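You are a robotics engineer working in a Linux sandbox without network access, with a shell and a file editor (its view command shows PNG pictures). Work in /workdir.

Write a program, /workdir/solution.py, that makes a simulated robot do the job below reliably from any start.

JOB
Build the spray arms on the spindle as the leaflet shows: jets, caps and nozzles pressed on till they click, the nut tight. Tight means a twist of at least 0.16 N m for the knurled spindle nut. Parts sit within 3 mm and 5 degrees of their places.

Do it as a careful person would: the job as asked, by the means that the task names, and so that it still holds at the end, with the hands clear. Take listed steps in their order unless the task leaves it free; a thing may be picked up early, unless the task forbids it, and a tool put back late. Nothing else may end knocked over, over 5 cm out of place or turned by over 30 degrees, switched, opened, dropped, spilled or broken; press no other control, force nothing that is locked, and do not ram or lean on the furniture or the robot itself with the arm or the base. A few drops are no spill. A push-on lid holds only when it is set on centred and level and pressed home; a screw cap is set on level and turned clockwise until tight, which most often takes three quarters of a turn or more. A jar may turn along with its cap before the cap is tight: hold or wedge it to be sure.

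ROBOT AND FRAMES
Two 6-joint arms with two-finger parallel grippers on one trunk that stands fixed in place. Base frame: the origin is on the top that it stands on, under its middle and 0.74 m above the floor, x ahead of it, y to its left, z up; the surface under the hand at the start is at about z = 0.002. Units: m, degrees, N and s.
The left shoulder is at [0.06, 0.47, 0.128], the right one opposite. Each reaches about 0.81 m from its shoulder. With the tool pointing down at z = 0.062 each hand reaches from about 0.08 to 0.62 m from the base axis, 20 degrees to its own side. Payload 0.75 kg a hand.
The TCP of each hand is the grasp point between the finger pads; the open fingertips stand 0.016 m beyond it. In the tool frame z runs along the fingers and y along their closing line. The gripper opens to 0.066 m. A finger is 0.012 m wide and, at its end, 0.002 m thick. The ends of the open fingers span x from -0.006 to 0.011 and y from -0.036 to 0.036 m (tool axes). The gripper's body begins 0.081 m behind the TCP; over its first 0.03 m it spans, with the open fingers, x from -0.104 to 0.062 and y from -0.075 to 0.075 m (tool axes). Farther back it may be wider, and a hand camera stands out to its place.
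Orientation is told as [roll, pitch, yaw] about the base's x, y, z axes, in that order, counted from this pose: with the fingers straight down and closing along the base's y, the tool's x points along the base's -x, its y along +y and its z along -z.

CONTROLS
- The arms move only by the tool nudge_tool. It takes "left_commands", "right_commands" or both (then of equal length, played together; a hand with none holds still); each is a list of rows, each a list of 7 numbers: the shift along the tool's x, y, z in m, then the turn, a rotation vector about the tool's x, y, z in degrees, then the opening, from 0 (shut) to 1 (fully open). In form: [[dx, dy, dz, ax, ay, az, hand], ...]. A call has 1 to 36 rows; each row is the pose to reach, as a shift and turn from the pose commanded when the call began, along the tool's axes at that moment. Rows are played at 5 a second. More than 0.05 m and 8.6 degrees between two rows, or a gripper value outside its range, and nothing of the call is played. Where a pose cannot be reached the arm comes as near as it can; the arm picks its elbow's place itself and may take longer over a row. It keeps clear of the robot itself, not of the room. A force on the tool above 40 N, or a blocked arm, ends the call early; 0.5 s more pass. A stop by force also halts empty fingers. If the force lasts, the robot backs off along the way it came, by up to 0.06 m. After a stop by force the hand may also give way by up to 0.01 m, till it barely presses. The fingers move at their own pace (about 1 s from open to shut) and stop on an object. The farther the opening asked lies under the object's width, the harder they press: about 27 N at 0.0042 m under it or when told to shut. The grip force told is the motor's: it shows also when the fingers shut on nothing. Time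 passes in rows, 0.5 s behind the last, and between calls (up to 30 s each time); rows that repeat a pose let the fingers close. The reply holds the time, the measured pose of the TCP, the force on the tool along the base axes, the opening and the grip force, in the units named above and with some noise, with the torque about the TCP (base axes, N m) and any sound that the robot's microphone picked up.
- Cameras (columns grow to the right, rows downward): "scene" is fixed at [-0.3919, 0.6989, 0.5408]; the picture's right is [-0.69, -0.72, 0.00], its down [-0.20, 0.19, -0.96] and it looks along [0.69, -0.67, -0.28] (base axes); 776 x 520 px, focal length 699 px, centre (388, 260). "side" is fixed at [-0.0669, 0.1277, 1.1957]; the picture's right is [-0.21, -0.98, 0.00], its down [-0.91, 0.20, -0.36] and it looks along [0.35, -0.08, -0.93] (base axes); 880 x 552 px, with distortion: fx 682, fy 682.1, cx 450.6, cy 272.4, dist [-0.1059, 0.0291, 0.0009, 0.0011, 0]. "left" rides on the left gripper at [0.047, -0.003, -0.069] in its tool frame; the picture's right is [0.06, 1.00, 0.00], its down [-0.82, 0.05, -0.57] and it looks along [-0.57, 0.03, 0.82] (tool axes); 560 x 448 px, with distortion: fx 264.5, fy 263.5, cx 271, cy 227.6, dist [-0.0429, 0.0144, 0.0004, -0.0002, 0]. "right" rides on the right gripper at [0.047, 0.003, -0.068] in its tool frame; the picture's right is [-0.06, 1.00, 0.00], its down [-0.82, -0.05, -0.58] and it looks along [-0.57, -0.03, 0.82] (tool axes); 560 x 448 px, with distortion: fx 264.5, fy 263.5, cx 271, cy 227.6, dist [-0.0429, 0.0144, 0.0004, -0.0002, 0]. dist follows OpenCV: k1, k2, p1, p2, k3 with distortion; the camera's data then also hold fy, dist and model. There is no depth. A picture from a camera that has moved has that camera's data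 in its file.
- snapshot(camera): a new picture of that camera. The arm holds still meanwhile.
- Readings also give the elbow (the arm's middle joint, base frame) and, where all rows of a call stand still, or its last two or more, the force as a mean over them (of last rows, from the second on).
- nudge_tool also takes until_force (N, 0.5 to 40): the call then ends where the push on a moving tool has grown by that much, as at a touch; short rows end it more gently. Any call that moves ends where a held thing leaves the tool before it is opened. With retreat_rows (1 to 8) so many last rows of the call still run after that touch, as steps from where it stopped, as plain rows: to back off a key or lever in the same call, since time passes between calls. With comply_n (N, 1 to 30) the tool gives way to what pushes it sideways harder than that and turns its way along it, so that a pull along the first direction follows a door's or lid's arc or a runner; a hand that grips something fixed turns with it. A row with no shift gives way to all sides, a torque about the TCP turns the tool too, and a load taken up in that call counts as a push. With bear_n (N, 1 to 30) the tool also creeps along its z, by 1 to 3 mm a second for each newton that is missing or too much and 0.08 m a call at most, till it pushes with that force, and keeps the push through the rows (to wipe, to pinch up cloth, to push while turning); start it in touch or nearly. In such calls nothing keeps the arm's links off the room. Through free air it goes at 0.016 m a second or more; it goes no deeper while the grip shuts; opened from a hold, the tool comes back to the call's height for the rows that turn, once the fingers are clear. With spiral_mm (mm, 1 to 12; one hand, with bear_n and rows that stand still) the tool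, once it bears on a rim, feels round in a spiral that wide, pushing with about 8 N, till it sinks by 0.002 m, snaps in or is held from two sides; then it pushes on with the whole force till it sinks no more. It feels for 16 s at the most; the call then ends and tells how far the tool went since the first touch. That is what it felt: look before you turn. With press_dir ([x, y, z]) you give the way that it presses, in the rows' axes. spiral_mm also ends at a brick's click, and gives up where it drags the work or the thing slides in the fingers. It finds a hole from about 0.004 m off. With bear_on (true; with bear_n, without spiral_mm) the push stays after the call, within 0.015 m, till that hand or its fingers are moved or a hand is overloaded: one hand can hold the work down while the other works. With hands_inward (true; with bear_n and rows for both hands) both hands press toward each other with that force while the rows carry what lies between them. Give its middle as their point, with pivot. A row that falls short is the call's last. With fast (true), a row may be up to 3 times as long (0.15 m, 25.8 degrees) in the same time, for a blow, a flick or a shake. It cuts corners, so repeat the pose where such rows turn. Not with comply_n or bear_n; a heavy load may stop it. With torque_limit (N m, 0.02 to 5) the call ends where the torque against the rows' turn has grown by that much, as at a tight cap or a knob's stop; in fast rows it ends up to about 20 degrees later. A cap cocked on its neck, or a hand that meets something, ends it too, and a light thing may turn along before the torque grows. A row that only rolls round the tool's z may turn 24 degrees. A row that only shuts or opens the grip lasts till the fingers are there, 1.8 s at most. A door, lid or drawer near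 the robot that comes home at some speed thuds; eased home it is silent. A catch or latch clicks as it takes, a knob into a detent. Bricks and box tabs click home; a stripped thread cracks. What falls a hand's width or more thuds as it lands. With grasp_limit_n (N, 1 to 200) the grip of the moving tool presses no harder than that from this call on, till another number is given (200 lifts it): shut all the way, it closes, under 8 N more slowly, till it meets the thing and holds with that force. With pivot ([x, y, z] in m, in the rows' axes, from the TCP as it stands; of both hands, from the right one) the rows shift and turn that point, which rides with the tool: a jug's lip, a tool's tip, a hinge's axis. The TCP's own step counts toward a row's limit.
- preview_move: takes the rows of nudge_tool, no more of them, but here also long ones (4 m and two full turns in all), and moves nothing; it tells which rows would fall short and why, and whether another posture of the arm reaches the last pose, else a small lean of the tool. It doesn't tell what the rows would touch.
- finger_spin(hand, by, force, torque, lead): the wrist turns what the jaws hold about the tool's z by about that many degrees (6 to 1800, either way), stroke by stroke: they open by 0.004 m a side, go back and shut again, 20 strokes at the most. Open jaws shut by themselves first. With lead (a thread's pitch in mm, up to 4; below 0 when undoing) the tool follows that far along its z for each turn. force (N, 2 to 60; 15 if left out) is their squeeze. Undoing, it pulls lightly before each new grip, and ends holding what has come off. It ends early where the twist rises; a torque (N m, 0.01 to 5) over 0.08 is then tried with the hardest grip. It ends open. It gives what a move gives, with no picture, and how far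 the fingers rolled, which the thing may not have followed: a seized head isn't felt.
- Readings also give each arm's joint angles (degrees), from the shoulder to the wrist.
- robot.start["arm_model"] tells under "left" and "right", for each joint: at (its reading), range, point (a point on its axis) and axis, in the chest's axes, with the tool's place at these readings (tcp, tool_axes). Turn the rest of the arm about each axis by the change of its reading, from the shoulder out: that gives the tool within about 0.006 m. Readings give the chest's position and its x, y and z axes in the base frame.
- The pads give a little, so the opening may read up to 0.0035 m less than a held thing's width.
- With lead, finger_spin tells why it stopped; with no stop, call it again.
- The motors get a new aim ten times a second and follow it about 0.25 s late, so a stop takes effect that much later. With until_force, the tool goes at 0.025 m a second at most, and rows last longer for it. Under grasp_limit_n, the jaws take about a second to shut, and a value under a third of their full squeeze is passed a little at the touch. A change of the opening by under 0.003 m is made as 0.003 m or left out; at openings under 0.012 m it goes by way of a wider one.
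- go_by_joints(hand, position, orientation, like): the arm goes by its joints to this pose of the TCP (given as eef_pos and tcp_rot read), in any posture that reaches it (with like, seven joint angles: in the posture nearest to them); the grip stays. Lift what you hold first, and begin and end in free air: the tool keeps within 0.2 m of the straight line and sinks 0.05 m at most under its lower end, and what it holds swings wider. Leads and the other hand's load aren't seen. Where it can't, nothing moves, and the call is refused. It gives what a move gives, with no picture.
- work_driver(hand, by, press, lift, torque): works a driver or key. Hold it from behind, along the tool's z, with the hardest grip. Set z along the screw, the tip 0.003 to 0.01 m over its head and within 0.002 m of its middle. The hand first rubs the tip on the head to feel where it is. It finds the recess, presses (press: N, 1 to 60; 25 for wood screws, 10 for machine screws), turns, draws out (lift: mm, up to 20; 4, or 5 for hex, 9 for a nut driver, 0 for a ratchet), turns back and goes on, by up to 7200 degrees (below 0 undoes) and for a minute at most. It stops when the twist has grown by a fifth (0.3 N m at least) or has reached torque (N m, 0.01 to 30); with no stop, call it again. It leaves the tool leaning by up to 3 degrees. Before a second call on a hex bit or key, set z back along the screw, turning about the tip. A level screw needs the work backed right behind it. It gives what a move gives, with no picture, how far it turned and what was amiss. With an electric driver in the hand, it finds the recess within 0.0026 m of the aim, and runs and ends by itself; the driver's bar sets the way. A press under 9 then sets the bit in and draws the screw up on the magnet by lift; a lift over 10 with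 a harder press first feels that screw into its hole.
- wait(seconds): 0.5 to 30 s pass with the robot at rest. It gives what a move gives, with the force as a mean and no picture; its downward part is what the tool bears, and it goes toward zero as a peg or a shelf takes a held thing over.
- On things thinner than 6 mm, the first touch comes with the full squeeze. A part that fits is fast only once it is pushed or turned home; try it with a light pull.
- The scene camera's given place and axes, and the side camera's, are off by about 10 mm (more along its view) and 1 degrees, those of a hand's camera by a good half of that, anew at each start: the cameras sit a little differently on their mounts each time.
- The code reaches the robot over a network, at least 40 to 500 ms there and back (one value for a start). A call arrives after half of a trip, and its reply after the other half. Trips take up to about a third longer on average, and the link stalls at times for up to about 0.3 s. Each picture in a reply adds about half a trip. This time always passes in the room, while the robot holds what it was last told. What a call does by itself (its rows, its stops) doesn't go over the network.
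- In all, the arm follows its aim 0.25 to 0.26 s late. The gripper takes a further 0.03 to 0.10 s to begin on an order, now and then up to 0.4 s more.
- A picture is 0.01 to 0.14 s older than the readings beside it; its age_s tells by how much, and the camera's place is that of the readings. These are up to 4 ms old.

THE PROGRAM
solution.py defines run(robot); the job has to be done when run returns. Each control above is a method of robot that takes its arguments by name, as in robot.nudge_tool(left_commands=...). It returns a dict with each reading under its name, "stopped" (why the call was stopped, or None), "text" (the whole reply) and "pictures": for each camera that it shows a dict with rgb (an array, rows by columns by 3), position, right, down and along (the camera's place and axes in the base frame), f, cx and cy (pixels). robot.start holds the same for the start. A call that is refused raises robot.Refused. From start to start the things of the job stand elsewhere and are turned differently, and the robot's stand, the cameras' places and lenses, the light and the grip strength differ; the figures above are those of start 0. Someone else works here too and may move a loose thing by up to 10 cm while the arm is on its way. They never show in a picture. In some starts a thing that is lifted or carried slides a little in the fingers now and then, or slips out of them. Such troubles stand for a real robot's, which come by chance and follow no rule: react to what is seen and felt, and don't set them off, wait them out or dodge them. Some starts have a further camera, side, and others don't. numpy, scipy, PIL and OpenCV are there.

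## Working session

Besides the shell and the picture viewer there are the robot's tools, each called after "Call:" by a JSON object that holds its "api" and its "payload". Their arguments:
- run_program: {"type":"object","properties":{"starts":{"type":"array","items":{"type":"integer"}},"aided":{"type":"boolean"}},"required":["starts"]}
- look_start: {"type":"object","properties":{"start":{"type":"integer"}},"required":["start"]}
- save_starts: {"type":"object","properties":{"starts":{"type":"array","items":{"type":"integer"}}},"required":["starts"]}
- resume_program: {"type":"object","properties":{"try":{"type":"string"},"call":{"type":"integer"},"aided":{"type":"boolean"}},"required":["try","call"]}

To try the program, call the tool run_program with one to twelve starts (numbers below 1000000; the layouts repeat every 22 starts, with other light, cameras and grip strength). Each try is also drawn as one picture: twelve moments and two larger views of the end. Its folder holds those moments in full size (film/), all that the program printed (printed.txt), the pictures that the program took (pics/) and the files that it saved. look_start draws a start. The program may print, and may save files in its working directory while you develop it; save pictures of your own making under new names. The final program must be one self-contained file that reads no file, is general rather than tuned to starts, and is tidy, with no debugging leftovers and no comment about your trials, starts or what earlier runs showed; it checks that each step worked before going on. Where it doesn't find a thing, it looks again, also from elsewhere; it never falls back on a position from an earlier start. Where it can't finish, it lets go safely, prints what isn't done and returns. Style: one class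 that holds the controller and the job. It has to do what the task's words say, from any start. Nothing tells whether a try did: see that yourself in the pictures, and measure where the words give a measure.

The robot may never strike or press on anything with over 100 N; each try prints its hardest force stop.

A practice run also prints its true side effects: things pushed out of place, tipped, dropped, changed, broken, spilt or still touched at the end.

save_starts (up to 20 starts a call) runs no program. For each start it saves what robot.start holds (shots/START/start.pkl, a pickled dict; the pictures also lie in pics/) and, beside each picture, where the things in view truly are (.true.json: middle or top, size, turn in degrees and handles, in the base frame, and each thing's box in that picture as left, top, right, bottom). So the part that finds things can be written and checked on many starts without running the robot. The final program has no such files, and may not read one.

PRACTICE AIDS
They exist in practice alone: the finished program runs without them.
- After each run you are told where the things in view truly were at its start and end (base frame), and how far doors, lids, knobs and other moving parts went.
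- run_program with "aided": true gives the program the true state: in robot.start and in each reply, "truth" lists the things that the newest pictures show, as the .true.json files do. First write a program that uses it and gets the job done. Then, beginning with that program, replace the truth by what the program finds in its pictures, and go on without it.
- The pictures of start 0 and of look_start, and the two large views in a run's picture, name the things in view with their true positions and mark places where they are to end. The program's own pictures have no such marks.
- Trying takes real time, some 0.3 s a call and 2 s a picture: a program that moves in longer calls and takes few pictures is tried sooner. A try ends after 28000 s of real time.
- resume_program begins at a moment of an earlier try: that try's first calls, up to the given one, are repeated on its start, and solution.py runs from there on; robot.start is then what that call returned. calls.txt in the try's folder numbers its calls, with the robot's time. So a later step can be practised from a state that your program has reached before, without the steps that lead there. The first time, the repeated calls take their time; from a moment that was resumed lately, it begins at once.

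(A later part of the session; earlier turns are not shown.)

```bash
cd /workdir; cat src/9_job.py
```

```text
    def tour(self, stops, turned=0.0):
        """Views from stops of the survey, with the hand turned by some more degrees."""
        views, self.opening = [], FULL_OPENING
        for x, y, z, yaw, lean in stops:
            goal = hand_pose(np.array([x, y, z]), (yaw + turned) * DEG, lean * DEG)
            if self.stand is None:
                self.move(goal)
            else:
                self.travel(self.pulled_in(goal))
            views.append(self.look())
        return views

    def calibrate(self, views):
        """Find the joints' offsets and the camera's seat with which the views agree; returns the points that they share."""
        matches = matched_rays(views)
        if not matches:
            return np.zeros((0, 3))
        doubt = np.r_[np.array([2, 2, 3, 3, 3, 0.1, 0.1, 0.7, 0.7, 0.7]) * DEG, [8 * MM] * 3]

        def cameras(state):
            state = state * doubt
            self.offsets, self.flex = np.r_[0, state[:5]], np.r_[0, state[5:7], 0, 0, 0]
            self.mount = pose(self.told_mount[:3, 3] + state[10:], turn(state[7:10]) @ self.told_mount[:3, :3])
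            return np.array([self.true_pose(view.joints) @ self.mount for view in views])

        state, pixel = np.zeros(len(doubt)), 1 / views[0].lens[0, 0]
        for scale in np.geomspace(30, 0.4, 16):
            gaps = ray_gaps(cameras(state), *matches) / pixel
            slopes = np.array([ray_gaps(cameras(state + 1e-4 * unit), *matches) / pixel - gaps for unit in np.eye(len(state))]).T / 1e-4
            step = 0 * state
            for _ in range(3):
                pull = 1 / (1 + ((gaps + slopes @ step) / scale) ** 2) ** 2 / max(scale, 1) ** 2
                step = -np.linalg.solve(slopes.T @ (slopes * pull[:, None]) + np.eye(len(state)), slopes.T @ (pull * gaps) + state)
            state += step
        return meeting_points(cameras(state), *matches)

    def get_bearings(self):
        """Calibrate, find the stand and level the frame by it, then find all else."""
        views = []
        for turned in (0, 20, -20):
            views += self.tour(SURVEY, turned)
            points = self.calibrate(views)
            views = [self.placed(view) for view in views]
            found = sightings(views, bench_picture(views, []), STAND, [])
            if len(points) > 1000 and found and found[0][0] > SURE:
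                break
        else:
            raise Trouble("the stand is not to be seen")
        place = found[0][1]
        place = fit_shape(nearest_views(views, carry(place, 0.05 * UP), 16), STAND.shape, place, doubts(2, 2, 2, 1, 1), (3, 2, 1.5))[0]
        self.stand = thing(STAND, pose(place[:3, 3] * [1, 1, 0], turn(wrapped(heading(place), np.pi) * UP)))
        self.base = self.stand.place @ inverse(place @ pose(rotation=turn((heading(self.stand.place) - heading(place)) * UP)))
        views = [self.placed(view) for view in views]
        self.fixed = [self.stand] + leaflet(carry(self.base, points))
        self.planned = [thing(kind, self.on_spindle(seat_height(k), kind.yaw), fitted_shape(kind, kind.fittings))
                        for k, kind in enumerate(STACK) if kind.stubs]
        picture = self.take_stock(views, KINDS)
        self.clutter = np.vstack([ROBOT_BASES, clutter(picture, cloud(self.fixed + self.loose))])
        self.free_spots = plain_cells(picture, self.stand.place[:3, 3])
        debug("stand", self.stand.place, self.offsets / DEG, self.mount[:3, 3] / MM, [kind.name for kind in KINDS if self.missing(kind)].__repr__())

    def missing(self, kind):
        """How many parts of a kind are not accounted for."""
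        kinds = [item.kind for item in self.loose + self.stack] + [used for item in self.stack for used in item.fittings.values()]
        return kind.count - sum(other is kind for other in kinds)

    def take_stock(self, views, kinds, fallen=False):
        """Add the missing parts that the views show to the loose things; returns the picture of the bench."""
        covers = self.fixed + self.stack
        picture = bench_picture(views, covers)
        for kind in kinds:
            for score, place in sightings(views, picture, kind, covers, fallen) if self.missing(kind) else ():
                part = thing(kind, place)
                alone = all(flat_distance(middle(part), middle(other)) > 0.7 * (kind.radius + other.kind.radius) for other in self.loose)
                if score > SURE and alone and self.missing(kind):
                    self.loose.append(part)
                    debug("found", kind.name, score, place)
        return picture

    def search(self, kind):
        """Look for the missing parts of a kind, first where one was last missed, then all over the bench and from other sides."""
        around = sorted(SURVEY, key=lambda stop: flat_distance(stop, self.lost_at))[:7]
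        for stops, turned in (([stop for stop in SURVEY if stop in around], 0), (SURVEY, 0), (SURVEY, -35)):
            if self.missing(kind):
                self.take_stock(self.tour(stops, turned), [kind], fallen=True)

    # ------------------------------------------------------------ planning moves

    def obstacles(self, *without):
        return np.vstack([self.clutter, cloud([item for item in self.fixed + self.stack + self.loose
                                               if not any(item is other for other in without)])])

    def room(self, points, tool, opening):
        """How far arm, hand and load keep from the points at this pose."""
        gap = min(hand_gap(points, tool, opening), forearm_gap(points, self.joints_for(tool)))
        if self.held:
            gap = min(gap, block_gap(carry(inverse(tool @ self.held.place), points), self.held.points.min(0), self.held.points.max(0)))
        return gap

    def pulled_in(self, tool):
        """The pose, shifted toward the shoulder as far as it takes to reach it."""
        inward = (SHOULDER - tool[:3, 3]) * [1, 1, 0]
        poses = (pose(share * inward) @ tool for share in np.arange(0, 0.4, 0.01))
        return next((near for near in poses if self.reaches(near)), tool)

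    def at_level(self, tool, level):
        return self.pulled_in(lifted(tool, level - carry(tool, TIPS)[2]))

    def travel(self, goal):
        """Go up, across and down to a pose, no higher than it takes to keep clear."""
        points, opening = self.obstacles(), self.width if self.held else max(self.opening, self.width)
        lowest, upright_gap, routes = max(self.tips[2], carry(goal, TIPS)[2]), 1.0, []
        for level in [lowest] + [level for level in np.arange(0.07, 0.28, 0.025) if level > lowest]:
            ends = [self.at_level(end, level) for end in (self.tool, goal)]
            way = [ends[0]] + [self.true_pose(joints) for joints in self.path(*ends, 15 * MM)]
            gaps = [self.room(points, tool, opening) for tool in way]
            upright_gap = min(upright_gap, gaps[0], gaps[-1])
            by_base = min(flat_distance(carry(tool, TIPS), SHOULDER) for tool in way) < 0.19
            gap = min(min(gaps), upright_gap + 12 * MM, level - 0.1 if by_base else 1.0)
            routes.append((gap - 0.02 * level, ends))
            if gap > 14 * MM:
                break
        gap, ends = max(routes, key=lambda route: route[0])
        if gap < -5 * MM:
            raise Trouble("there is no free way for the hand")
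        stops = [self.tool] + ends + [goal]
        self.move(*[stop for before, stop in zip(stops, stops[1:]) if np.abs(stop - before).max() > 1e-4] or [goal])

    def clear_of_robot(self, way):
        """Whether the robot's own check lets the hand come down through these poses, with a little to spare."""
        inward = min(((base - way[0][:3, 3]) * [1, 1, 0] for base in (SHOULDER, UP)), key=np.linalg.norm)
        if np.linalg.norm(inward) > 0.24:
            return True
        ends = [self.at_level(end, 0.2) for end in (self.tool, way[0])]
        aims = [self.joints_for(ends[0])] + self.path(*ends, 1.0)[::-1][::3][::-1]
        aims += [self.joints_for(pose(0.04 * inward) @ tool) for tool in way[::-1]]
        return "short" not in self.robot.preview_move(right_commands=self.rows(aims))["text"]

    def best_choice(self, choices, opening, *without):
        """Of (cost, pose of the tool, ...) choices, the cheapest once tight room on the way down counts too; or None."""
        points = self.obstacles(*without)
        queue = sorted((choice[0], k, False) for k, choice in enumerate(choices))
        while queue:
            cost, k, weighed = heapq.heappop(queue)
            way = [lifted(choices[k][1], height * MM) for height in (0, 15, 30, 45)]
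            if weighed and self.clear_of_robot(way):
                return cost, *choices[k][1:]
            if not weighed and self.reaches(way[0]) and self.reaches(way[-1]):
                near = points[np.linalg.norm(points - way[0][:3, 3], axis=1) < 0.5]
                gap = min(min(hand_gap(near, step, opening) for step in way), forearm_gap(near, self.joints_for(way[0])))
                failures = sum(np.abs(way[0] - other)[:3].max(0) @ [1, 1, 1, 20] < 0.7 for other in self.failed_grips)
                if gap > -1 * MM:
                    heapq.heappush(queue, (cost + max(0, 7 - gap / MM) ** 2 + 3 * failures, k, True))
        return None

    def grip_pose(self, part, yaw, lean):
        """The tool's pose for taking a part; the nut is held on the wrist's own axis."""
        rotation, centre = hand_pose(UP, yaw, lean)[:3, :3], middle(part)
        if tilt(part.place) < 45 * DEG:
            centre = carry(part.place, (part.kind.grip + 4 * MM + 2 * MM * abs(np.sin(lean))) * UP)
        return pose(centre - rotation @ (PADS * [part.kind is not NUT, 1, 1]), rotation)

    def plan_grip(self, part):
        """Yaw, lean and opening for taking a part; a fallen one is taken with the lean that helps most to stand it up."""
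        kind, axis, upright = part.kind, part.place[:3, 2], tilt(part.place) < 45 * DEG
        yaws = np.arange(-170, 181, 10) * DEG
        if kind.stubs:
            ways = [(heading(part.place) + side, lean * DEG) for side in (-np.pi, 0, np.pi) for lean in range(0, 36, 5)]
        elif upright:
            ways = [(yaw, lean * DEG) for yaw in yaws for lean in (0, 12, 20, 28, 35, 40, 45, -12, -22)]
        else:
            yaws = yaws if tilt(part.place) > 135 * DEG else [np.arctan2(-axis[1], -axis[0])]
            ways = [(yaw, lean * DEG) for yaw in yaws for lean in (45, 38, 30, 15, 0)]
            ways += [(wrapped(yaw + np.pi), -lean * DEG) for yaw in yaws for lean in (35, 28, 15, 0)]
        choices = [(abs(yaw) / (30 * DEG) + (8 * (lean != 0) + abs(lean) / (3 * DEG) if upright else 45 - abs(lean) / DEG),
                    self.grip_pose(part, yaw, lean), yaw, lean) for yaw, lean in ways]
        plans = []
        for extra, spare in ((0, 16 * MM), (5, 9 * MM)):
            best = None if plans and plans[0][0] < extra else self.best_choice(choices, 2 * kind.radius + spare, part)
            if best:
                plans.append((best[0] + extra, *best[2:], 2 * kind.radius + spare))
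        if not plans:
            raise Trouble(f"the {kind.name} is out of reach")
        return min(plans)[1:]

    # ------------------------------------------------------------ taking and setting down

    def forget(self, part):
        self.loose, self.lost_at = [item for item in self.loose if item is not part], middle(part)

    def pick(self, part):
        """Take a loose part, looking at it all the way down."""
        kind = part.kind
        yaw, lean, self.opening = self.plan_grip(part)
        debug("pick", kind.name, part.place, yaw / DEG, lean / DEG, self.opening / MM)
        self.failed_grips.append(self.grip_pose(part, yaw, lean))
        self.travel(lifted(self.grip_pose(part, yaw, lean), 45 * MM))
        views, covers, doubt = [], self.fixed + self.stack, doubts(1, 1, 1, tilt=2, yaw=1)
        for height, within in ((22 * MM, 2.5 * MM), (0.0, 1.2 * MM), (None, None)):
            views.append(self.look())
            if len(views) == 1:
                place, score = locate(views, kind, part.place, 10 * MM, covers)
            else:
                place, score = fit_shape(views[-1:], kind.shape, part.place, doubt, (3, 2, 1.5), covers)
            debug("  seen", score, place)
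            if score < (0.4 if len(views) == 1 else 0.3):
                self.forget(part)
                raise Trouble(f"the {kind.name} is no longer where it was")
            if kind.stubs or 45 * DEG < tilt(place) < 135 * DEG:
                yaw += wrapped(heading(place) - heading(part.place))
            part.place = fit_shape(views, kind.shape, place, doubt, (2, 1.5), covers)[0]
            if height is not None:
                self.settle(lifted(self.grip_pose(part, yaw, lean), height), within)
        debug("  at grip", (self.tips - carry(self.grip_pose(part, yaw, lean), TIPS)) / MM)
        self.set_fingers(0)
        self.forget(part)
        if abs(self.width - 2 * kind.radius) > 4 * MM:
            raise Trouble(f"the fingers missed the {kind.name}")
        part.home, part.gripped, part.shifted = part.place, centred_in_fingers(kind, inverse(self.tool) @ part.place), False
        part.place, self.held = part.gripped, part
        self.move(lifted(self.tool, 35 * MM), pace=15 * MM)
        self.check_grip(self.look())
        self.failed_grips.pop()

    def check_grip(self, view):
        """See how the held part sits between the fingers, and whether it has slid or tipped there."""
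        held, view = self.held, self.from_hand(view)
        doubt = np.array([1 * MM, 1 * MM, 1 * MM, 0.7 * DEG, 3 * DEG, (2 if held.kind.stubs else 0.01) * DEG])

        def fit(angle, slide):
            start = pose(PADS + slide * MM * UP, turn([0, angle * DEG, 0])) @ pose(-PADS) @ held.gripped
            place, share = fit_shape([view], held.shape, start, doubt, (4, 2.5, 1.5, 1.5))
            return share - 0.002 * abs(angle) - 0.004 * abs(slide), place

        share, held.place = fit(0, 0)
        change = inverse(held.gripped) @ held.place
        if share < (0.42 if held.kind.stubs else 0.6) or np.linalg.norm(change[:2, 3]) > 1.6 * MM or abs(change[2, 3]) > 2 * MM:
            fits = [fit(angle, slide) for angle in (0, -10, 10, -22, 22, -36, 36) for slide in (0, 2, -2, 4, 6, 9)]
            share, place = max(fits, key=lambda result: result[0])
            debug("  SHIFT", share, (place[:3, 3] - held.gripped[:3, 3]) / MM, place[:3, 2] / DEG)
            if share < 0.3:
                held.place = held.gripped
                raise Trouble(f"the {held.kind.name} does not sit right in the fingers")
            held.shifted |= np.linalg.norm(place[:3, 3] - held.gripped[:3, 3]) > 2 * MM
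            held.place = held.gripped = place
        debug("  held", share, held.place[:3, 3] / MM, held.place[:3, 2] / DEG, self.width / MM)

    def sits_straight(self):
        held = self.held
        return bool(held.kind.stubs) or (not held.shifted and tilt(pose(rotation=DOWNWARD) @ held.place) < 5.5 * DEG
< truncated lines 252-339 >
...)
        yaws = [yaw for yaw in (kind.yaw, kind.yaw - np.pi) if self.reaches(self.holding_at(self.on_spindle(SPINDLE_TOP + 30 * MM, yaw)))]
        if not yaws:
            raise Trouble(f"the {kind.name} sits too slanted in the fingers")
        yaw = yaws[0]
        self.travel(self.holding_at(self.on_spindle(SPINDLE_TOP + 18 * MM, yaw)))
        for height, within in ((9 * MM, 2 * MM), (4 * MM, 0.9 * MM)):
            self.check_grip(self.look())
            self.settle(self.holding_at(self.on_spindle(SPINDLE_TOP + height, yaw)), within)
        tips_over_foot = self.tips[2] - (self.tool @ self.held.place)[2, 3]
        lowest = max(seat + 3 * MM, SPINDLE_TOP - 83 * MM - tips_over_foot)
        for height in [height for height in (SPINDLE_TOP - 8 * MM, SHAFT_TOP - 9 * MM) if height > lowest] + [lowest]:
            self.move(self.holding_at(self.on_spindle(height, yaw)), pace=8 * MM)
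            debug("  down", ((self.tool @ self.held.place)[:3, 3] - self.on_spindle(height)[:3, 3]) / MM, self.reply["right_ft_force"])
            if (self.tool @ self.held.place)[2, 3] > height + 5 * MM:
                raise Trouble(f"the {kind.name} catches on the spindle")
        part = self.let_go(13 * MM)
        self.lost_at = middle(part)
        self.move(lifted(self.tool, SPINDLE_TOP + 20 * MM - self.tips[2]), pace=20 * MM)
        for side in (0, 50, -50):
            if side:
                self.travel(hand_pose(self.on_spindle(SPINDLE_TOP + 25 * MM)[:3, 3], side * DEG))
            place, share = fit_shape([self.look()], kind.shape, self.on_spindle(seat, yaw),
                                     doubts(0.7, 0.7, 2, yaw=3 if kind.stubs else 0.01), (5, 3, 2, 1.5), self.fixed + self.stack)
            debug("  on spindle", share, (place[:3, 3] - self.on_spindle(seat)[:3, 3]) / MM, heading(place) / DEG)
            if share > 0.4 and place[2, 3] < seat + 4 * MM:
                part.place = self.on_spindle(seat, heading(place) - heading(self.stand.place))
                self.stack.append(part)
                return
        raise Trouble(f"the {kind.name} is not on its seat")

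    def track(self, arm, view):
        """Follow a mounted arm's turn in a view; returns its exact place."""
        covers = [self.stand] + [item for item in self.stack if item is not arm]
        for span in (12 * DEG, 90 * DEG):
            start = swing_shape(view, arm.shape, arm.place, span, covers)
            place, share = fit_shape([view], arm.shape, start, doubts(0.6, 0.6, 0.4, tilt=0.3, yaw=1), (2.5, 2, 1.5), covers)
            debug("  track", share, place)
            if share > (0.55 if span < 45 * DEG else 0.35):
                arm.place = pose(arm.place[:3, 3], turn(heading(place) * UP))
                return place
        raise Trouble(f"the {arm.kind.name} is not to be seen on the spindle")

    def find_stub(self, arm, y, view):
        """The middle of a stub's top."""
        place, share = fit_shape([view], arm.kind.stubs[y], self.track(arm, view), doubts(0.4, 0.4, 0.05), (2, 1.5, 1.5))
        debug("  stub", share, carry(place, [0, y, arm.kind.stub_top]) / MM)
        return carry(place, [0, y, arm.kind.stub_top])

    def lower_onto(self, point, target, depth):
        """Lower a point of the tool onto a target till it is that much deeper or meets resistance; returns how deep it got."""
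        self.slacken()
        for _ in range(14):
            if carry(self.tool, point)[2] > target[2] + 1.5 * MM:
                self.trim(point, target, 0.3 * MM)
            lag = self.sink(2.5 * MM)
            debug("  sink", (carry(self.tool, point) - target) / MM, lag / MM, self.reply["right_ft_force"][2])
            if lag > 4 * MM or carry(self.tool, point)[2] < target[2] - depth:
                break
        return target[2] - carry(self.tool, point)[2]

    def bear_till_click(self):
        """Push harder step by step, then ease off; returns whether it clicked, and how low the fingers' ends got."""
        clicks, lowest, line = self.clicks, 1.0, self.tool
        for force in range(6, 31, 4):
            going = self.bear(line, force) and self.tips[2] > carry(line, TIPS)[2] - 9 * MM
            lowest = min(lowest, self.tips[2])
            debug("  bear", force, self.tips / MM, self.reply["right_ft_force"][2], self.clicks - clicks)
            if self.clicks > clicks or not going:
                break
        self.bear(line, -2)
        return self.clicks > clicks, lowest

    def press(self, arm_kind, y):
        """Press the leaflet's part onto a stub of an arm till it clicks."""
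        arm, kind = self.mounted(arm_kind), arm_kind.fittings[y]
        self.fetch(kind)
        stub = carry(arm.place, [0, y, arm_kind.stub_top])
        yaws = wrapped(heading(arm.place), np.pi / 2) + np.array([-90, 0, 90]) * DEG
        choices = [(abs(yaw), self.holding_at(pose(stub - 10 * MM * UP, turn(yaw * UP))), turn(yaw * UP)) for yaw in yaws]
        best = self.best_choice(choices, self.width + 7 * MM, arm)
        if not best:
            raise Trouble(f"there is no room to press the {kind.name} on")
        debug("press", kind.name, y / MM, best[0], best[1])
        self.travel(self.holding_at(pose(stub + 25 * MM * UP, best[2])))
        for _ in range(3):
            views = []
            for height in (14 * MM, 5 * MM, None):
                views.append(self.look())
                self.check_grip(views[-1])
                if not self.sits_straight():
                    raise Trouble(f"the {kind.name} has shifted in the fingers")
                stub = self.find_stub(arm, y, views)
                if height:
                    self.settle(self.holding_at(pose(stub + height * UP, best[2])))
            clicks = self.clicks
            if self.lower_onto(self.held.place[:3, 3], stub, 6 * MM) > 3 * MM:
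                break
            debug("  MISSED")
            self.move(lifted(self.tool, 25 * MM), pace=8 * MM)
        else:
            raise Trouble(f"the {kind.name} does not go onto its stub")
        tips_over_foot = self.tips[2] - (self.tool @ self.held.place)[2, 3]
        clicked, lowest = (True, 0.0) if self.clicks > clicks else self.bear_till_click()
        debug("  depth", clicked, (lowest - tips_over_foot - stub[2]) / MM)
        if not clicked and lowest - tips_over_foot > stub[2] - 5 * MM:
            raise Trouble(f"the {kind.name} jams on its stub")
        self.let_go(7 * MM)
        fittings = {**arm.fittings, y: kind}
        vars(arm).update(vars(thing(arm_kind, arm.place, fitted_shape(arm_kind, fittings))), fittings=fittings)
        self.move(lifted(self.tool, 35 * MM), pace=12 * MM)
        if not clicked:
            self.press_on_top(arm, y)

    def press_on_top(self, arm, y):
        """Press a part that sits on its stub home with the shut fingers."""
        kind = arm.fittings[y]
        self.opening = 0
        top = carry(self.track(arm, [self.look()]), [0, y, arm.kind.bar.z1 + 2 * MM + kind.height])
        self.settle(hand_pose(top + 6 * MM * UP, heading(self.tool)))
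        self.lower_onto(TIPS, top, 2 * MM)
        if not self.bear_till_click()[0]:
            self.faults.append(f"a {kind.name} has not clicked")
        self.move(lifted(self.tool, 25 * MM), pace=12 * MM)

    def align(self, kind):
        """Turn an arm to the leaflet's direction, with the fingers astride it."""
        arm, width = self.mounted(kind), 2 * kind.bar.a

        def astride(side, quarter, turned):
            place = arm.place @ pose(rotation=turn(-turned * UP))
            return hand_pose(carry(place, [0, side * 0.68 * kind.bar.b, 0.4 * kind.bar.z1]), heading(place) + quarter)

        for _ in range(5):
            self.opening = FULL_OPENING
            self.travel(hand_pose(carry(self.stand.place, [-0.02, 0, SPINDLE_TOP + 50 * MM])))
            self.track(arm, [self.look()])
            error = wrapped(heading(arm.place) - heading(self.stand.place) - kind.yaw, np.pi)
            debug("align", kind.name, error / DEG)
            if abs(error) < 1.8 * DEG:
                return
            error = np.clip(error, -30 * DEG, 30 * DEG)
            ways = [(side, quarter) for side in (-1, 1) for quarter in (-np.pi / 2, np.pi / 2) if self.reaches(astride(side, quarter, error))]
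            best = self.best_choice([(0, astride(*way, 0), way) for way in ways], width + 14 * MM, arm)
            if not best:
                break
            _, tool, way = best
            self.opening = width + 14 * MM
            self.travel(lifted(tool, 40 * MM))
            self.settle(tool)
            self.set_fingers(width + 1.5 * MM)
            self.move(*[astride(*way, turned) for turned in np.linspace(0, error, int(abs(error) / (8 * DEG)) + 2)[1:]], pace=4 * MM)
            self.settle(astride(*way, error), 1 * MM, 3 * MM)
            self.set_fingers(width + 14 * MM)
            arm.place = arm.place @ pose(rotation=turn(-error * UP))
            self.move(lifted(self.tool, 40 * MM), pace=12 * MM)
        raise Trouble(f"the {kind.name} is not in line")

    def set_nut(self):
        """Set the nut level on the thread and start it."""
        self.fetch(NUT)
        self.travel(self.holding_at(self.on_spindle(SPINDLE_TOP + 18 * MM)))
        for height in (9 * MM, 5 * MM):
            self.check_grip(self.look())
            if not self.sits_straight():
                raise Trouble("the spindle nut has shifted in the fingers")
            self.settle(self.holding_at(self.on_spindle(SPINDLE_TOP + height)))
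        if self.lower_onto(self.held.place[:3, 3], self.on_spindle(SPINDLE_TOP)[:3, 3], 8 * MM) < 2.5 * MM:
            raise Trouble("the spindle nut does not go onto the thread")
        self.roll(165 * DEG, 15 * DEG, torque_limit=0.22)
        self.relax()
        self.stack.append(self.let_go(12 * MM))

    def grip_nut(self):
        """Wind the wrist back and take the nut on the spindle anew; returns its height."""
        nut = self.stack[-1]
        self.opening = 2 * NUT.radius + 12 * MM
        if flat_distance(self.tips, middle(nut)) > 10 * MM:
            self.travel(lifted(self.grip_pose(nut, 0.0, 0.0), 30 * MM))
        for angle in (-150, -90, -150):
            self.roll(angle * DEG, 22 * DEG)
            place, share = fit_shape([self.look()], NUT.shape, self.on_spindle(nut.place[2, 3]), doubts(1, 1, 2), (6, 4, 2, 1.5))
            debug("  nut", share, place)
            if share > 0.4:
                nut.place = place
                self.settle(self.grip_pose(nut, heading(self.tool), 0.0), 1.2 * MM)
                self.set_fingers(0)
                return place[2, 3]
        self.lost_at = middle(self.stack.pop())
        raise Trouble("the spindle nut is not to be seen on the spindle")

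    def twist_tight(self):
        """Twist on in small steps; True if the nut takes a firm twist twice running."""
        self.relax()
        firm = 0
        while self.aim[5] < 168 * DEG and firm < 2:
            self.roll(self.aim[5] + 3 * DEG, 5 * DEG)
            firm = firm + 1 if self.reply["right_torque"][2] > 0.36 else 0
            debug("  twist", self.joints[5] / DEG, (self.aim[5] - self.joints[5]) / DEG, self.reply["right_torque"][2])
        return firm == 2

    def take_nut_off(self):
        self.note(self.robot.finger_spin(hand="right", by=-720, force=25, lead=-1.25))
        self.opening = 0
        self.relax()
        self.set_fingers(0)
        nut = self.stack.pop()
        nut.place = nut.gripped = centred_in_fingers(NUT, inverse(self.tool) @ nut.place)
        self.held = nut

    def screw_nut(self):
        """Turn the nut on, stroke by stroke, till it stands on the shaft's shoulder and takes the twist."""
        if self.missing(NUT) or self.stack[-1].kind is not NUT:
            self.set_nut()
        heights = []
        for _ in range(16):
            heights.append(self.grip_nut())
            low = heights[-1] < max(SHAFT_TOP + 3 * MM, heights[0] - 4 * MM)
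            if not low and len(heights) > 3 and heights[-4] - heights[-1] < 1 * MM:
                self.take_nut_off()
                raise Trouble("the spindle nut does not run down the thread")
            free = self.roll(150 * DEG, (9 if low else 20) * DEG, torque_limit=0.18) and self.reply["right_torque"][2] < 0.2
            debug("  stroke", free, self.joints[5] / DEG, self.reply["right_torque"][2])
            tight = low and not free and self.twist_tight()
            self.relax()
            self.set_fingers(2 * NUT.radius + 12 * MM)
            if tight:
                self.move(lifted(self.tool, 45 * MM), pace=15 * MM)
                return
        raise Trouble("the spindle nut does not get tight")

    # ------------------------------------------------------------ the job

    def steps(self):
        """The leaflet's steps, each with its name."""
        steps = [("find the stand and the parts", self.get_bearings), ("make room for the arms", self.make_room)]
        for kind in STACK:
            steps.append((f"put a {kind.name} on the spindle", partial(self.thread, kind)))
            if kind.stubs:
                steps += [(f"press a {part.name} onto the {kind.name}", partial(self.press, kind, y)) for y, part in kind.fittings.items()]
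        steps.append(("screw the nut tight", self.screw_nut))
        return steps + [(f"line up the {kind.name}", partial(self.align, kind)) for kind in (WASH_ARM, RINSE_ARM)]

    def back_off(self):
        """Get the hand up and empty."""
        self.relax()
        if self.held and not self.grips():
            self.lost_at, self.held = self.tips, None
        if not self.held:
            self.set_fingers(min(self.width + 10 * MM, FULL_OPENING))
        by_spindle = self.stand is not None and flat_distance(self.tips, self.stand.place[:3, 3]) < 30 * MM
        self.move(self.at_level(self.tool, max(self.tips[2] + 30 * MM, by_spindle * (SPINDLE_TOP + 45 * MM))), pace=12 * MM)
        if self.held:
            self.set_down()

    def attempt(self, step, tries=8):
        """Do a step, backing off and trying again after a trouble; True if it worked."""
        for tried in range(tries):
            try:
                if tried:
                    self.back_off()
                step()
                return True
            except (Trouble, self.robot.Refused) as trouble:
                print(f"Trouble: {trouble}")
                debug("TROUBLE", trouble)
        return False

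    def withdraw(self):
        if self.held:
            self.back_off()
        if self.stand:
            self.travel(hand_pose(np.array([0.28, -0.44, 0.26])))

    def build(self):
        self.relax()
        steps = self.steps()
        while steps and self.attempt(steps[0][1]):
            steps.pop(0)
        self.attempt(self.withdraw, 3)
        left = self.faults + [name for name, _ in steps]
        print("Not done: " + "; ".join(left) if left else "The spray arms are built.")


def run(robot):
    Builder(robot).build()
```

```bash
cd /workdir; cat src/8_control.py; cat exp.py
```

```text
class Builder:
    """Drives the right arm, finds the parts with its camera and builds them up."""

    def __init__(self, robot):
        self.robot = robot
        self.base, self.offsets, self.flex = np.eye(4), np.zeros(6), np.zeros(6)
        self.lags = np.array([[-0.14, -0.12, -0.94, -0.24, -0.26, -0.2], [0.1, -0.14, -0.08, 0.22, 0.25, 0.18]]) * DEG
        self.opening = FULL_OPENING
        self.clicks = 0
        self.note(robot.start)
        self.told_mount = inverse(self.tool) @ self.told_camera(robot.snapshot(camera="right")["pictures"]["right"])
        self.mount = self.told_mount
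        self.aim = self.joints
        self.stand, self.held = None, None  # the place of what is held is told in the tool's frame
        self.loose, self.stack, self.fixed, self.planned = [], [], [], []
        self.lost_at, self.failed_grips, self.faults = self.tips, [], []
        self.clutter, self.free_spots = ROBOT_BASES, np.zeros((0, 3))

    # ------------------------------------------------------------ state of the arm

    def note(self, reply):
        """Take in the readings of a reply."""
        rotation = Rotation.from_euler("xyz", reply["right_tcp_rot"], degrees=True).as_matrix() @ DOWNWARD
        self.joints = joint_angles(pose(reply["right_eef_pos"], rotation))
        self.width = reply["right_gripper_width"]
        self.clicks += sum("snap" in line or "click" in line for line in reply["text"].splitlines() if line.startswith("heard"))
        self.reply = reply

    def true_pose(self, joints):
        return self.base @ chain(joints + self.offsets + self.flex * own_weight(joints))[0]

    def joints_for(self, tool):
        joints = joint_angles(inverse(self.base) @ tool) - self.offsets
        return joints - self.flex * own_weight(joints)

    def reaches(self, tool):
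        joints = self.joints_for(tool)
        return np.all(joints > JOINT_RANGE[0]) and np.all(joints < JOINT_RANGE[1])

    @property
    def tool(self):
        return self.true_pose(self.joints)

    @property
    def tips(self):
        return carry(self.tool, TIPS)

    def friction_band(self, joints):
        """How far a joint's aim has to lead for the joint to turn backward, and forward."""
        band = self.lags.copy()
        band[0, 1] -= 0.28 * DEG * own_weight(joints)[1]
        return band

    # ------------------------------------------------------------ moving

    def rows(self, aims):
        """The rows that lead to these joint aims."""
        shifts = [inverse(chain(self.aim)[0]) @ chain(aim)[0] for aim in aims]
        return np.array([[*shift[:3, 3], *turn_vector(shift[:3, :3]) / DEG, min(self.opening / FULL_OPENING, 1)] for shift in shifts]).tolist()

    def play(self, aims):
        """Lead the motors through these joint aims; False if the robot stopped the move."""
        steps = []
        for before, after in zip([self.aim] + aims, aims):
            step = inverse(chain(before)[0]) @ chain(after)[0]
            count = int(max(np.linalg.norm(step[:3, 3]) / (45 * MM), np.linalg.norm(turn_vector(step[:3, :3])) / (8 * DEG))) + 1
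            steps += list(np.linspace(before, after, count + 1)[1:])
        while steps:
            batch, steps = steps[:36], steps[36:]
            self.note(self.robot.nudge_tool(right_commands=self.rows(batch)))
            self.aim = batch[-1]
            stopped = self.reply["stopped"] or "out of reach" in self.reply["text"]
            if self.held and not self.opening and not self.grips():
                raise Trouble(f"the {self.held.kind.name} has slipped out of the fingers")
            if stopped:
                debug("STOP", stopped, self.reply["right_ft_force"])
                self.relax()
                return False
        return True

    def grips(self):
        return self.width > min(2 * self.held.kind.radius, self.held.kind.height) - 4 * MM

    def relax(self):
        """Set the motors' aim anew, so that the arm rests where it is."""
        self.aim = self.joints + self.friction_band(self.joints).mean(0)
        tool = chain(self.aim)[0]
        angles = Rotation.from_matrix(tool[:3, :3] @ DOWNWARD).as_euler("xyz", degrees=True)
        try:
            self.note(self.robot.go_by_joints(hand="right", position=tool[:3, 3].tolist(), orientation=angles.tolist(),
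                                              like=self.reply["right_joint angles"]))
        except self.robot.Refused:
            debug("RELAX REFUSED")
            self.aim = self.joints

    def path(self, start, goal, pace):
        """Joint angles that take the fingers' ends along a straight line, easing in and out."""
        first, last = self.joints_for(start), self.joints_for(goal)
        ends = carry(start, TIPS), carry(goal, TIPS)
        swing = max(np.abs(last - first).max(), np.linalg.norm(turn_vector(start[:3, :3].T @ goal[:3, :3])))
        count = int(1.25 * max(np.linalg.norm(ends[1] - ends[0]) / pace, swing / (7 * DEG))) + 1
        shares = np.arange(1, count + 1) / count
        result = []
        for share in shares - np.sin(2 * np.pi * shares) / (10 * np.pi):
            rotation = self.true_pose(first + share * (last - first))[:3, :3]
            result.append(self.joints_for(pose(ends[0] + share * (ends[1] - ends[0]) - rotation @ TIPS, rotation)))
        return result

    def move(self, *goals, pace=30 * MM):
        """Go through poses of the tool, leading each joint by what its friction and load take."""
        lead, joints, aims = self.aim - self.joints, self.joints, []
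        for start, goal in zip((self.tool,) + goals, goals):
            for ahead in self.path(start, goal, pace):
                change, band = ahead - joints, self.friction_band(ahead)
                lead = lead + np.clip(np.abs(change) / (0.05 * DEG), 0, 1) * (np.where(change > 0, band[1], band[0]) - lead)
                joints = ahead
                aims.append(joints + lead)
        if not self.play(aims):
            raise Trouble("the hand met something")
        for joint in np.flatnonzero(np.abs(change) > 0.3 * DEG):
            self.lags[int(change[joint] > 0), joint] += 0.1 * np.clip(joints[joint] - self.joints[joint], -0.5 * DEG, 0.5 * DEG)

    def settle(self, goal, within=1.5 * MM, pace=10 * MM):
        """Move, and correct till the fingers' ends are that near their goal."""
        for attempt in range(5):
            self.move(goal, pace=pace)
            gap = np.linalg.norm(self.tips - carry(goal, TIPS))
            if gap < within:
                return
            if attempt == 2:
                self.relax()
        if gap > within + 2.5 * MM:
            raise Trouble("the hand does not get to its place")

    def slopes(self, point):
        """How a point of the tool moves with each joint."""
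        return self.base[:3, :3] @ point_slopes(self.joints + self.offsets, point)

    def miss(self, point, goal):
        """By how much a point of the tool would miss a goal if the shoulder alone lowered it."""
        gap, arc = goal - carry(self.tool, point), self.slopes(point)[:, 1]
        return (gap - arc * gap[2] / arc[2])[:2]

    def slacken(self):
        """Aim waist, shoulder and elbow at where they are, so that their friction holds them."""
        band = self.friction_band(self.joints)
        lead = np.r_[band[:, 0].mean(), band[1, 1] - 0.4 * DEG, band[:, 2].mean()]
        self.play([np.r_[self.joints[:3] + lead, self.aim[3:]]])

    def trim(self, point, goal, within):
        """Bring a point of the tool over a goal with the wrist alone, shaking its joints free of their friction."""
        for _ in range(6):
            gap = self.miss(point, goal)
            if np.linalg.norm(gap) < within:
                return True
            slopes, band = self.slopes(point)[:2, 3:5], self.friction_band(self.joints)
            change = np.linalg.solve(slopes, gap)
            loose = np.r_[0, 0, 0, np.abs(change) * np.linalg.norm(slopes, axis=0) > 0.6 * within, 0]
            rest = np.where(loose, self.joints + band.mean(0) + np.r_[0, 0, 0, change, 0], self.aim)
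            rest[1] = min(self.aim[1], self.joints[1] + band[1, 1] - 0.4 * DEG)
            self.play([rest + loose * swing * DEG for swing in (0.55, -0.45, 0.35, -0.27, 0.19, -0.1, 0)])
        return False

    def sink(self, depth):
        """Lower the hand with the shoulder alone, so that it keeps its line; returns how far the aim now lies deeper."""
        lever, free = -self.slopes(TIPS)[2, 1], self.friction_band(self.joints)[1, 1]
        aim = self.aim.copy()
        aim[1] = max(aim[1], self.joints[1] + free - 0.15 * DEG) + depth / lever
        self.play([aim, aim])
        return (self.aim[1] - self.joints[1] - free) * lever

    def bear(self, line, force):
        """Push with about that force (N) straight down the line through a pose; False if the robot stopped it."""
        joints = self.joints_for(lifted(line, self.tips[2] - carry(line, TIPS)[2]))
        band = self.friction_band(joints)
        aim = joints + band.mean(0) - force * self.slopes(TIPS)[2] / STIFFNESS
        aim[1] += (band[1, 1] - band[0, 1]) / 2
        return self.play([(self.aim + aim) / 2, aim, aim])

    def roll(self, angle, step, **limits):
        """Turn the last joint alone to an angle, by that much a row; False if the twist stopped it."""
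        count = min(int(abs(angle - self.aim[5]) / step) + 1, 36)
        rows = [[0, 0, 0, 0, 0, turned / DEG, min(self.opening / FULL_OPENING, 1)]
                for turned in np.linspace(0, angle - self.aim[5], count + 1)[1:].tolist()]
        self.note(self.robot.nudge_tool(right_commands=rows, **limits))
        self.aim = np.r_[self.aim[:5], angle]
        return not self.reply["stopped"]

    def set_fingers(self, opening):
        self.opening = opening
        self.play([self.aim])

    # ------------------------------------------------------------ looking

    @staticmethod
    def told_camera(picture):
        axes = np.array([picture["right"], picture["down"], picture["along"]]).T
        return pose(picture["position"], Rotation.from_matrix(axes).as_matrix())

    def look(self):
        """A view through the hand's camera, once the arm has come to rest."""
        time.sleep(0.25)
        picture = self.robot.snapshot(camera="right")["pictures"]["right"]
        self.joints = joint_angles(self.told_camera(picture) @ inverse(self.told_mount))
        rgb = np.ascontiguousarray(picture["rgb"])
        lens = np.array([[picture["f"], 0, picture["cx"]], [0, picture.get("fy", picture["f"]), picture["cy"]], [0, 0, 1]])
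        view = SimpleNamespace(rgb=rgb, lab=cv2.cvtColor(rgb.astype(np.float32) / 255, cv2.COLOR_RGB2Lab), lens=lens,
                               dist=np.array(picture.get("dist", np.zeros(5)), float), joints=self.joints, width=self.width)
        self.placed(view)
        for solid in self.held.shape if self.held else ():
            blot(view.fingers, view, solid, self.tool @ self.held.place)
        view.fingers = cv2.dilate(view.fingers, np.ones((5, 5), np.uint8)) if self.held else view.fingers
        return view

    def placed(self, view):
        """Give a view its camera's place as it is known by now."""
        view.camera, view.fingers = self.true_pose(view.joints) @ self.mount, finger_mask(view, self.mount)
        return view

    def from_hand(self, view):
        """The view, told in the tool's frame."""
        return SimpleNamespace(**{**vars(view), "camera": self.mount, "fingers": finger_mask(view, self.mount)})
import numpy as np, devstate
def tr(c,b,kind):
    T=b.reply.get('truth',[]); out=[]
    for name in(kind.name,'rinse arm'):
        t=[t for t in T if t['name']==name]
        if t: t=min(t,key=lambda t:np.linalg.norm(np.array(t['centre'])-b.tips)); out.append('%s y%s t%s'%(t['centre'],t['yaw'],t['tilt']))
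    return ' '.join(out)
def capture(c,b,arm_kind,y,yaw,offsets,press=False):
    MM,DEG,UP,carry,pose,turn=c.MM,c.DEG,c.UP,c.carry,c.pose,c.turn
    arm,kind=b.mounted(arm_kind),arm_kind.fittings[y]
    if not b.held: b.fetch(kind)
    stub=carry(arm.place,[0,y,arm_kind.stub_top]); R=turn((c.wrapped(c.heading(arm.place),np.pi/2)+yaw*DEG)*UP); z0=stub[2]
    X,Y=R@[-1,0,0],R@[0,1,0]
    b.travel(b.holding_at(pose(stub+25*MM*UP-12*MM*X,R)))
    for k,(dx,dy) in enumerate(offsets):
        b.move(b.holding_at(pose(stub+14*MM*UP-12*MM*X,R)),pace=10*MM)
        v=b.look(); b.check_grip(v); stub=b.find_stub(arm,y,v); zs=stub[2]-z0; stub[2]=z0; yaw0=c.heading(arm.place)
        t=stub+dx*MM*X+dy*MM*Y
        q=b.joints_for(b.holding_at(pose(t,R))); q[1]+=11*MM/b.slopes(c.TIPS)[2,1]
        b.settle(b.true_pose(q),2*MM)
        p=b.held.place[:3,3]; b.slacken(); log=[]; z=1; wig=0; need=(1.3*MM+.037*abs(y))
        def rec(lag,tag=''):
            e=carry(b.tool,p)-stub
            if e[2]<2.5*MM: log.append(tag+'(%.1f %.1f %.1f|%.0f)'%(e@X/MM,e@Y/MM,e[2]/MM,lag/MM))
            return e
        for _ in range(20):
            h=carry(b.tool,p)[2]-t[2]
            if 2.2*MM<h<z-1*MM: b.trim(p,t,.25*MM+max(0,h-5*MM)*.15); z=h
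            lag=b.sink(2*MM); e=rec(lag)
            if lag>3*MM and e[2]>-need and h<3*MM and not wig:
                wig=1; log.append('['+tr(c,b,kind)+']')
                a=b.aim.copy(); d=np.linalg.solve(b.slopes(p)[:2,3:5],arm.place[:2,1]); d/=np.abs(d).max()
                for amp in(.45,.6):
                    b.play([a+amp*DEG*s*np.r_[0,0,0,d,0] for s in(1,1,-1,-1,.7,-.7,0)]); e=rec(0,'W')
                    if e[2]<-need: break
            elif (lag>3*MM and h<3*MM) or e[2]<-8*MM: break
        v=b.look(); b.check_grip(v); pl=b.track(arm,v); e=carry(b.tool,b.held.place[:3,3])-carry(pl,[0,y,arm_kind.stub_top])
        c.debug('TRY',dx,dy,'zs',zs/MM,' '.join(log),'SEEN',[e@X/MM,e@Y/MM,e[2]/MM],'turn',(c.heading(pl)-yaw0)/DEG,tr(c,b,kind))
        if press and k>=len(offsets)-3 and carry(b.tool,p)[2]-z0<-need:
            ck=b.bear_till_click(); c.debug('TRY pressed',ck[0],tr(c,b,kind))
            if ck[0]:
                b.let_go(7*MM); f={**arm.fittings,y:kind}
                vars(arm).update(vars(c.thing(arm_kind,arm.place,c.fitted_shape(arm_kind,f))),fittings=f)
                b.move(c.lifted(b.tool,25*MM),pace=12*MM); b.look(); return
        b.move(c.lifted(b.tool,18*MM),pace=6*MM)
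def go(c,r):
    b,e=devstate.load(c,r,'/workdir/runs/025_start8/states/15_833.pkl')
    for y in(-100,100,-55,55):
        capture(c,b,c.RINSE_ARM,y*c.MM,0,([(0,0),(1,0),(-1,0),(1.7,0),(-1.7,0)] if y in(100,-55) else [(0,0)])+[(0,0)]*3,press=True)
```

```bash
cd /workdir; sed -n 248,345p src/9_job.py
```

```text
    def sits_straight(self):
        held = self.held
        return bool(held.kind.stubs) or (not held.shifted and tilt(pose(rotation=DOWNWARD) @ held.place) < 5.5 * DEG
                                         and abs(held.place[2, 3] - TIPS[2] - held.kind.grip) < 3.5 * MM)

    def holding_at(self, place):
        """The tool's pose that gives the held part this place."""
        return place @ inverse(self.held.place)

    def let_go(self, spare):
        part, self.held = self.held, None
        self.set_fingers(min(self.width + spare, FULL_OPENING))
        part.place = self.tool @ part.place
        return part

    def ways_to_set_down(self):
        """For one free spot after the other, the (cost, pose of the tool) choices that leave the held part there."""
        held = self.held
        if held.kind.stubs:
            yield [(0, self.holding_at(held.home @ pose(0.5 * MM * UP, turn(side * UP)))) for side in (0, np.pi)]
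            return
        points = np.vstack([self.obstacles(), cloud(self.planned)])
        spots = self.free_spots[cKDTree(points[:, :2]).query(self.free_spots[:, :2])[0] > held.kind.radius + 25 * MM]
        spots = sorted(spots, key=lambda spot: flat_distance(spot, self.tips) + 2 * abs(flat_distance(spot, SHOULDER) - 0.35))
        slant = np.arctan2(-held.place[0, 2], -held.place[2, 2])
        lean = np.clip(slant if abs(slant) < 100 * DEG else slant - np.sign(slant) * np.pi / 2, -32 * DEG, 42 * DEG)
        for spot in spots[::4]:
            if self.reaches(hand_pose(spot + 0.05 * UP)) and hand_gap(points, hand_pose(spot), 2 * held.kind.radius + 16 * MM) > 12 * MM:
                choices = []
                for yaw in np.arange(-90, 151, 30) * DEG:
                    tool = hand_pose(spot, yaw, lean)
                    part = carry(tool @ held.place, held.points)
                    lowest = min(part[:, 2].min(), carry(tool, TIPS + [[-5 * MM, 0, 0], [5 * MM, 0, 0]])[:, 2].min() - 1 * MM)
                    choices.append((abs(yaw), pose([*(spot - part.mean(0))[:2], 0.5 * MM - lowest]) @ tool))
                yield choices

    def set_down(self):
        """Leave the held part on a free spot of the mat, as upright as the hand can."""
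        kind = self.held.kind
        bests = (self.best_choice(choices, self.width + 12 * MM) for choices in self.ways_to_set_down())
        tool = next((best[1] for best in bests if best and (best[0] < 3 or kind.stubs)), None)
        if tool is None:
            raise Trouble(f"there is no free spot for the {kind.name}")
        debug("set down", tool @ self.held.place, tool)
        self.travel(lifted(tool, 25 * MM))
        self.settle(lifted(tool, 6 * MM))
        self.move(tool, pace=3 * MM)
        part = self.let_go(12 * MM)
        self.lost_at = middle(part)
        self.move(lifted(self.tool, 40 * MM), pace=15 * MM)
        spot, view = middle(part) * [1, 1, 0], self.look()
        ways = [pose(spot, turn(heading(part.place) * UP))] + (ways_to_lie(kind, spot) if tilt(part.place) > 10 * DEG else [])
        part.place, score = max((locate([view], kind, way, 12 * MM, []) for way in ways), key=lambda result: result[1])
        debug("  left", score, part.place)
        if score > 0.4:
            self.loose.append(part)

    def fetch(self, kind):
        """Get a part of that kind into the hand, sitting straight in the fingers."""
        for _ in range(5):
            self.search(kind)
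            parts = [item for item in self.loose if item.kind is kind]
            if not parts:
                raise Trouble(f"no {kind.name} is to be seen")
            self.pick(parts[-1])
            if self.sits_straight():
                return
            self.set_down()
        raise Trouble(f"the {kind.name} will not sit straight in the fingers")

    def make_room(self):
        """Move aside the parts that the hand could no longer take straight once the arms are on the spindle."""
        for part in list(self.loose):
            points = cloud([self.stand] + self.planned[:1 + (part.kind in (NOZZLE, WASHER, NUT))])
            tools = (self.grip_pose(part, yaw * DEG, 0.0) for yaw in range(-120, 181, 20))
            if not part.kind.stubs and all(hand_gap(points, tool, 2 * part.kind.radius + 16 * MM) < 10 * MM for tool in tools):
                self.pick(part)
                self.set_down()

    # ------------------------------------------------------------ building

    def on_spindle(self, height, yaw=0.0):
        return self.stand.place @ pose(height * UP, turn(yaw * UP))

    def mounted(self, kind):
        return next(item for item in self.stack if item.kind is kind)

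    def thread(self, kind):
        """Slide a part down the spindle onto the stack."""
        seat = seat_height(len(self.stack))
        self.fetch(kind)
        yaws = [yaw for yaw in (kind.yaw, kind.yaw - np.pi) if self.reaches(self.holding_at(self.on_spindle(SPINDLE_TOP + 30 * MM, yaw)))]
        if not yaws:
            raise Trouble(f"the {kind.name} sits too slanted in the fingers")
        yaw = yaws[0]
        self.travel(self.holding_at(self.on_spindle(SPINDLE_TOP + 18 * MM, yaw)))
        for height, within in ((9 * MM, 2 * MM), (4 * MM, 0.9 * MM)):
```

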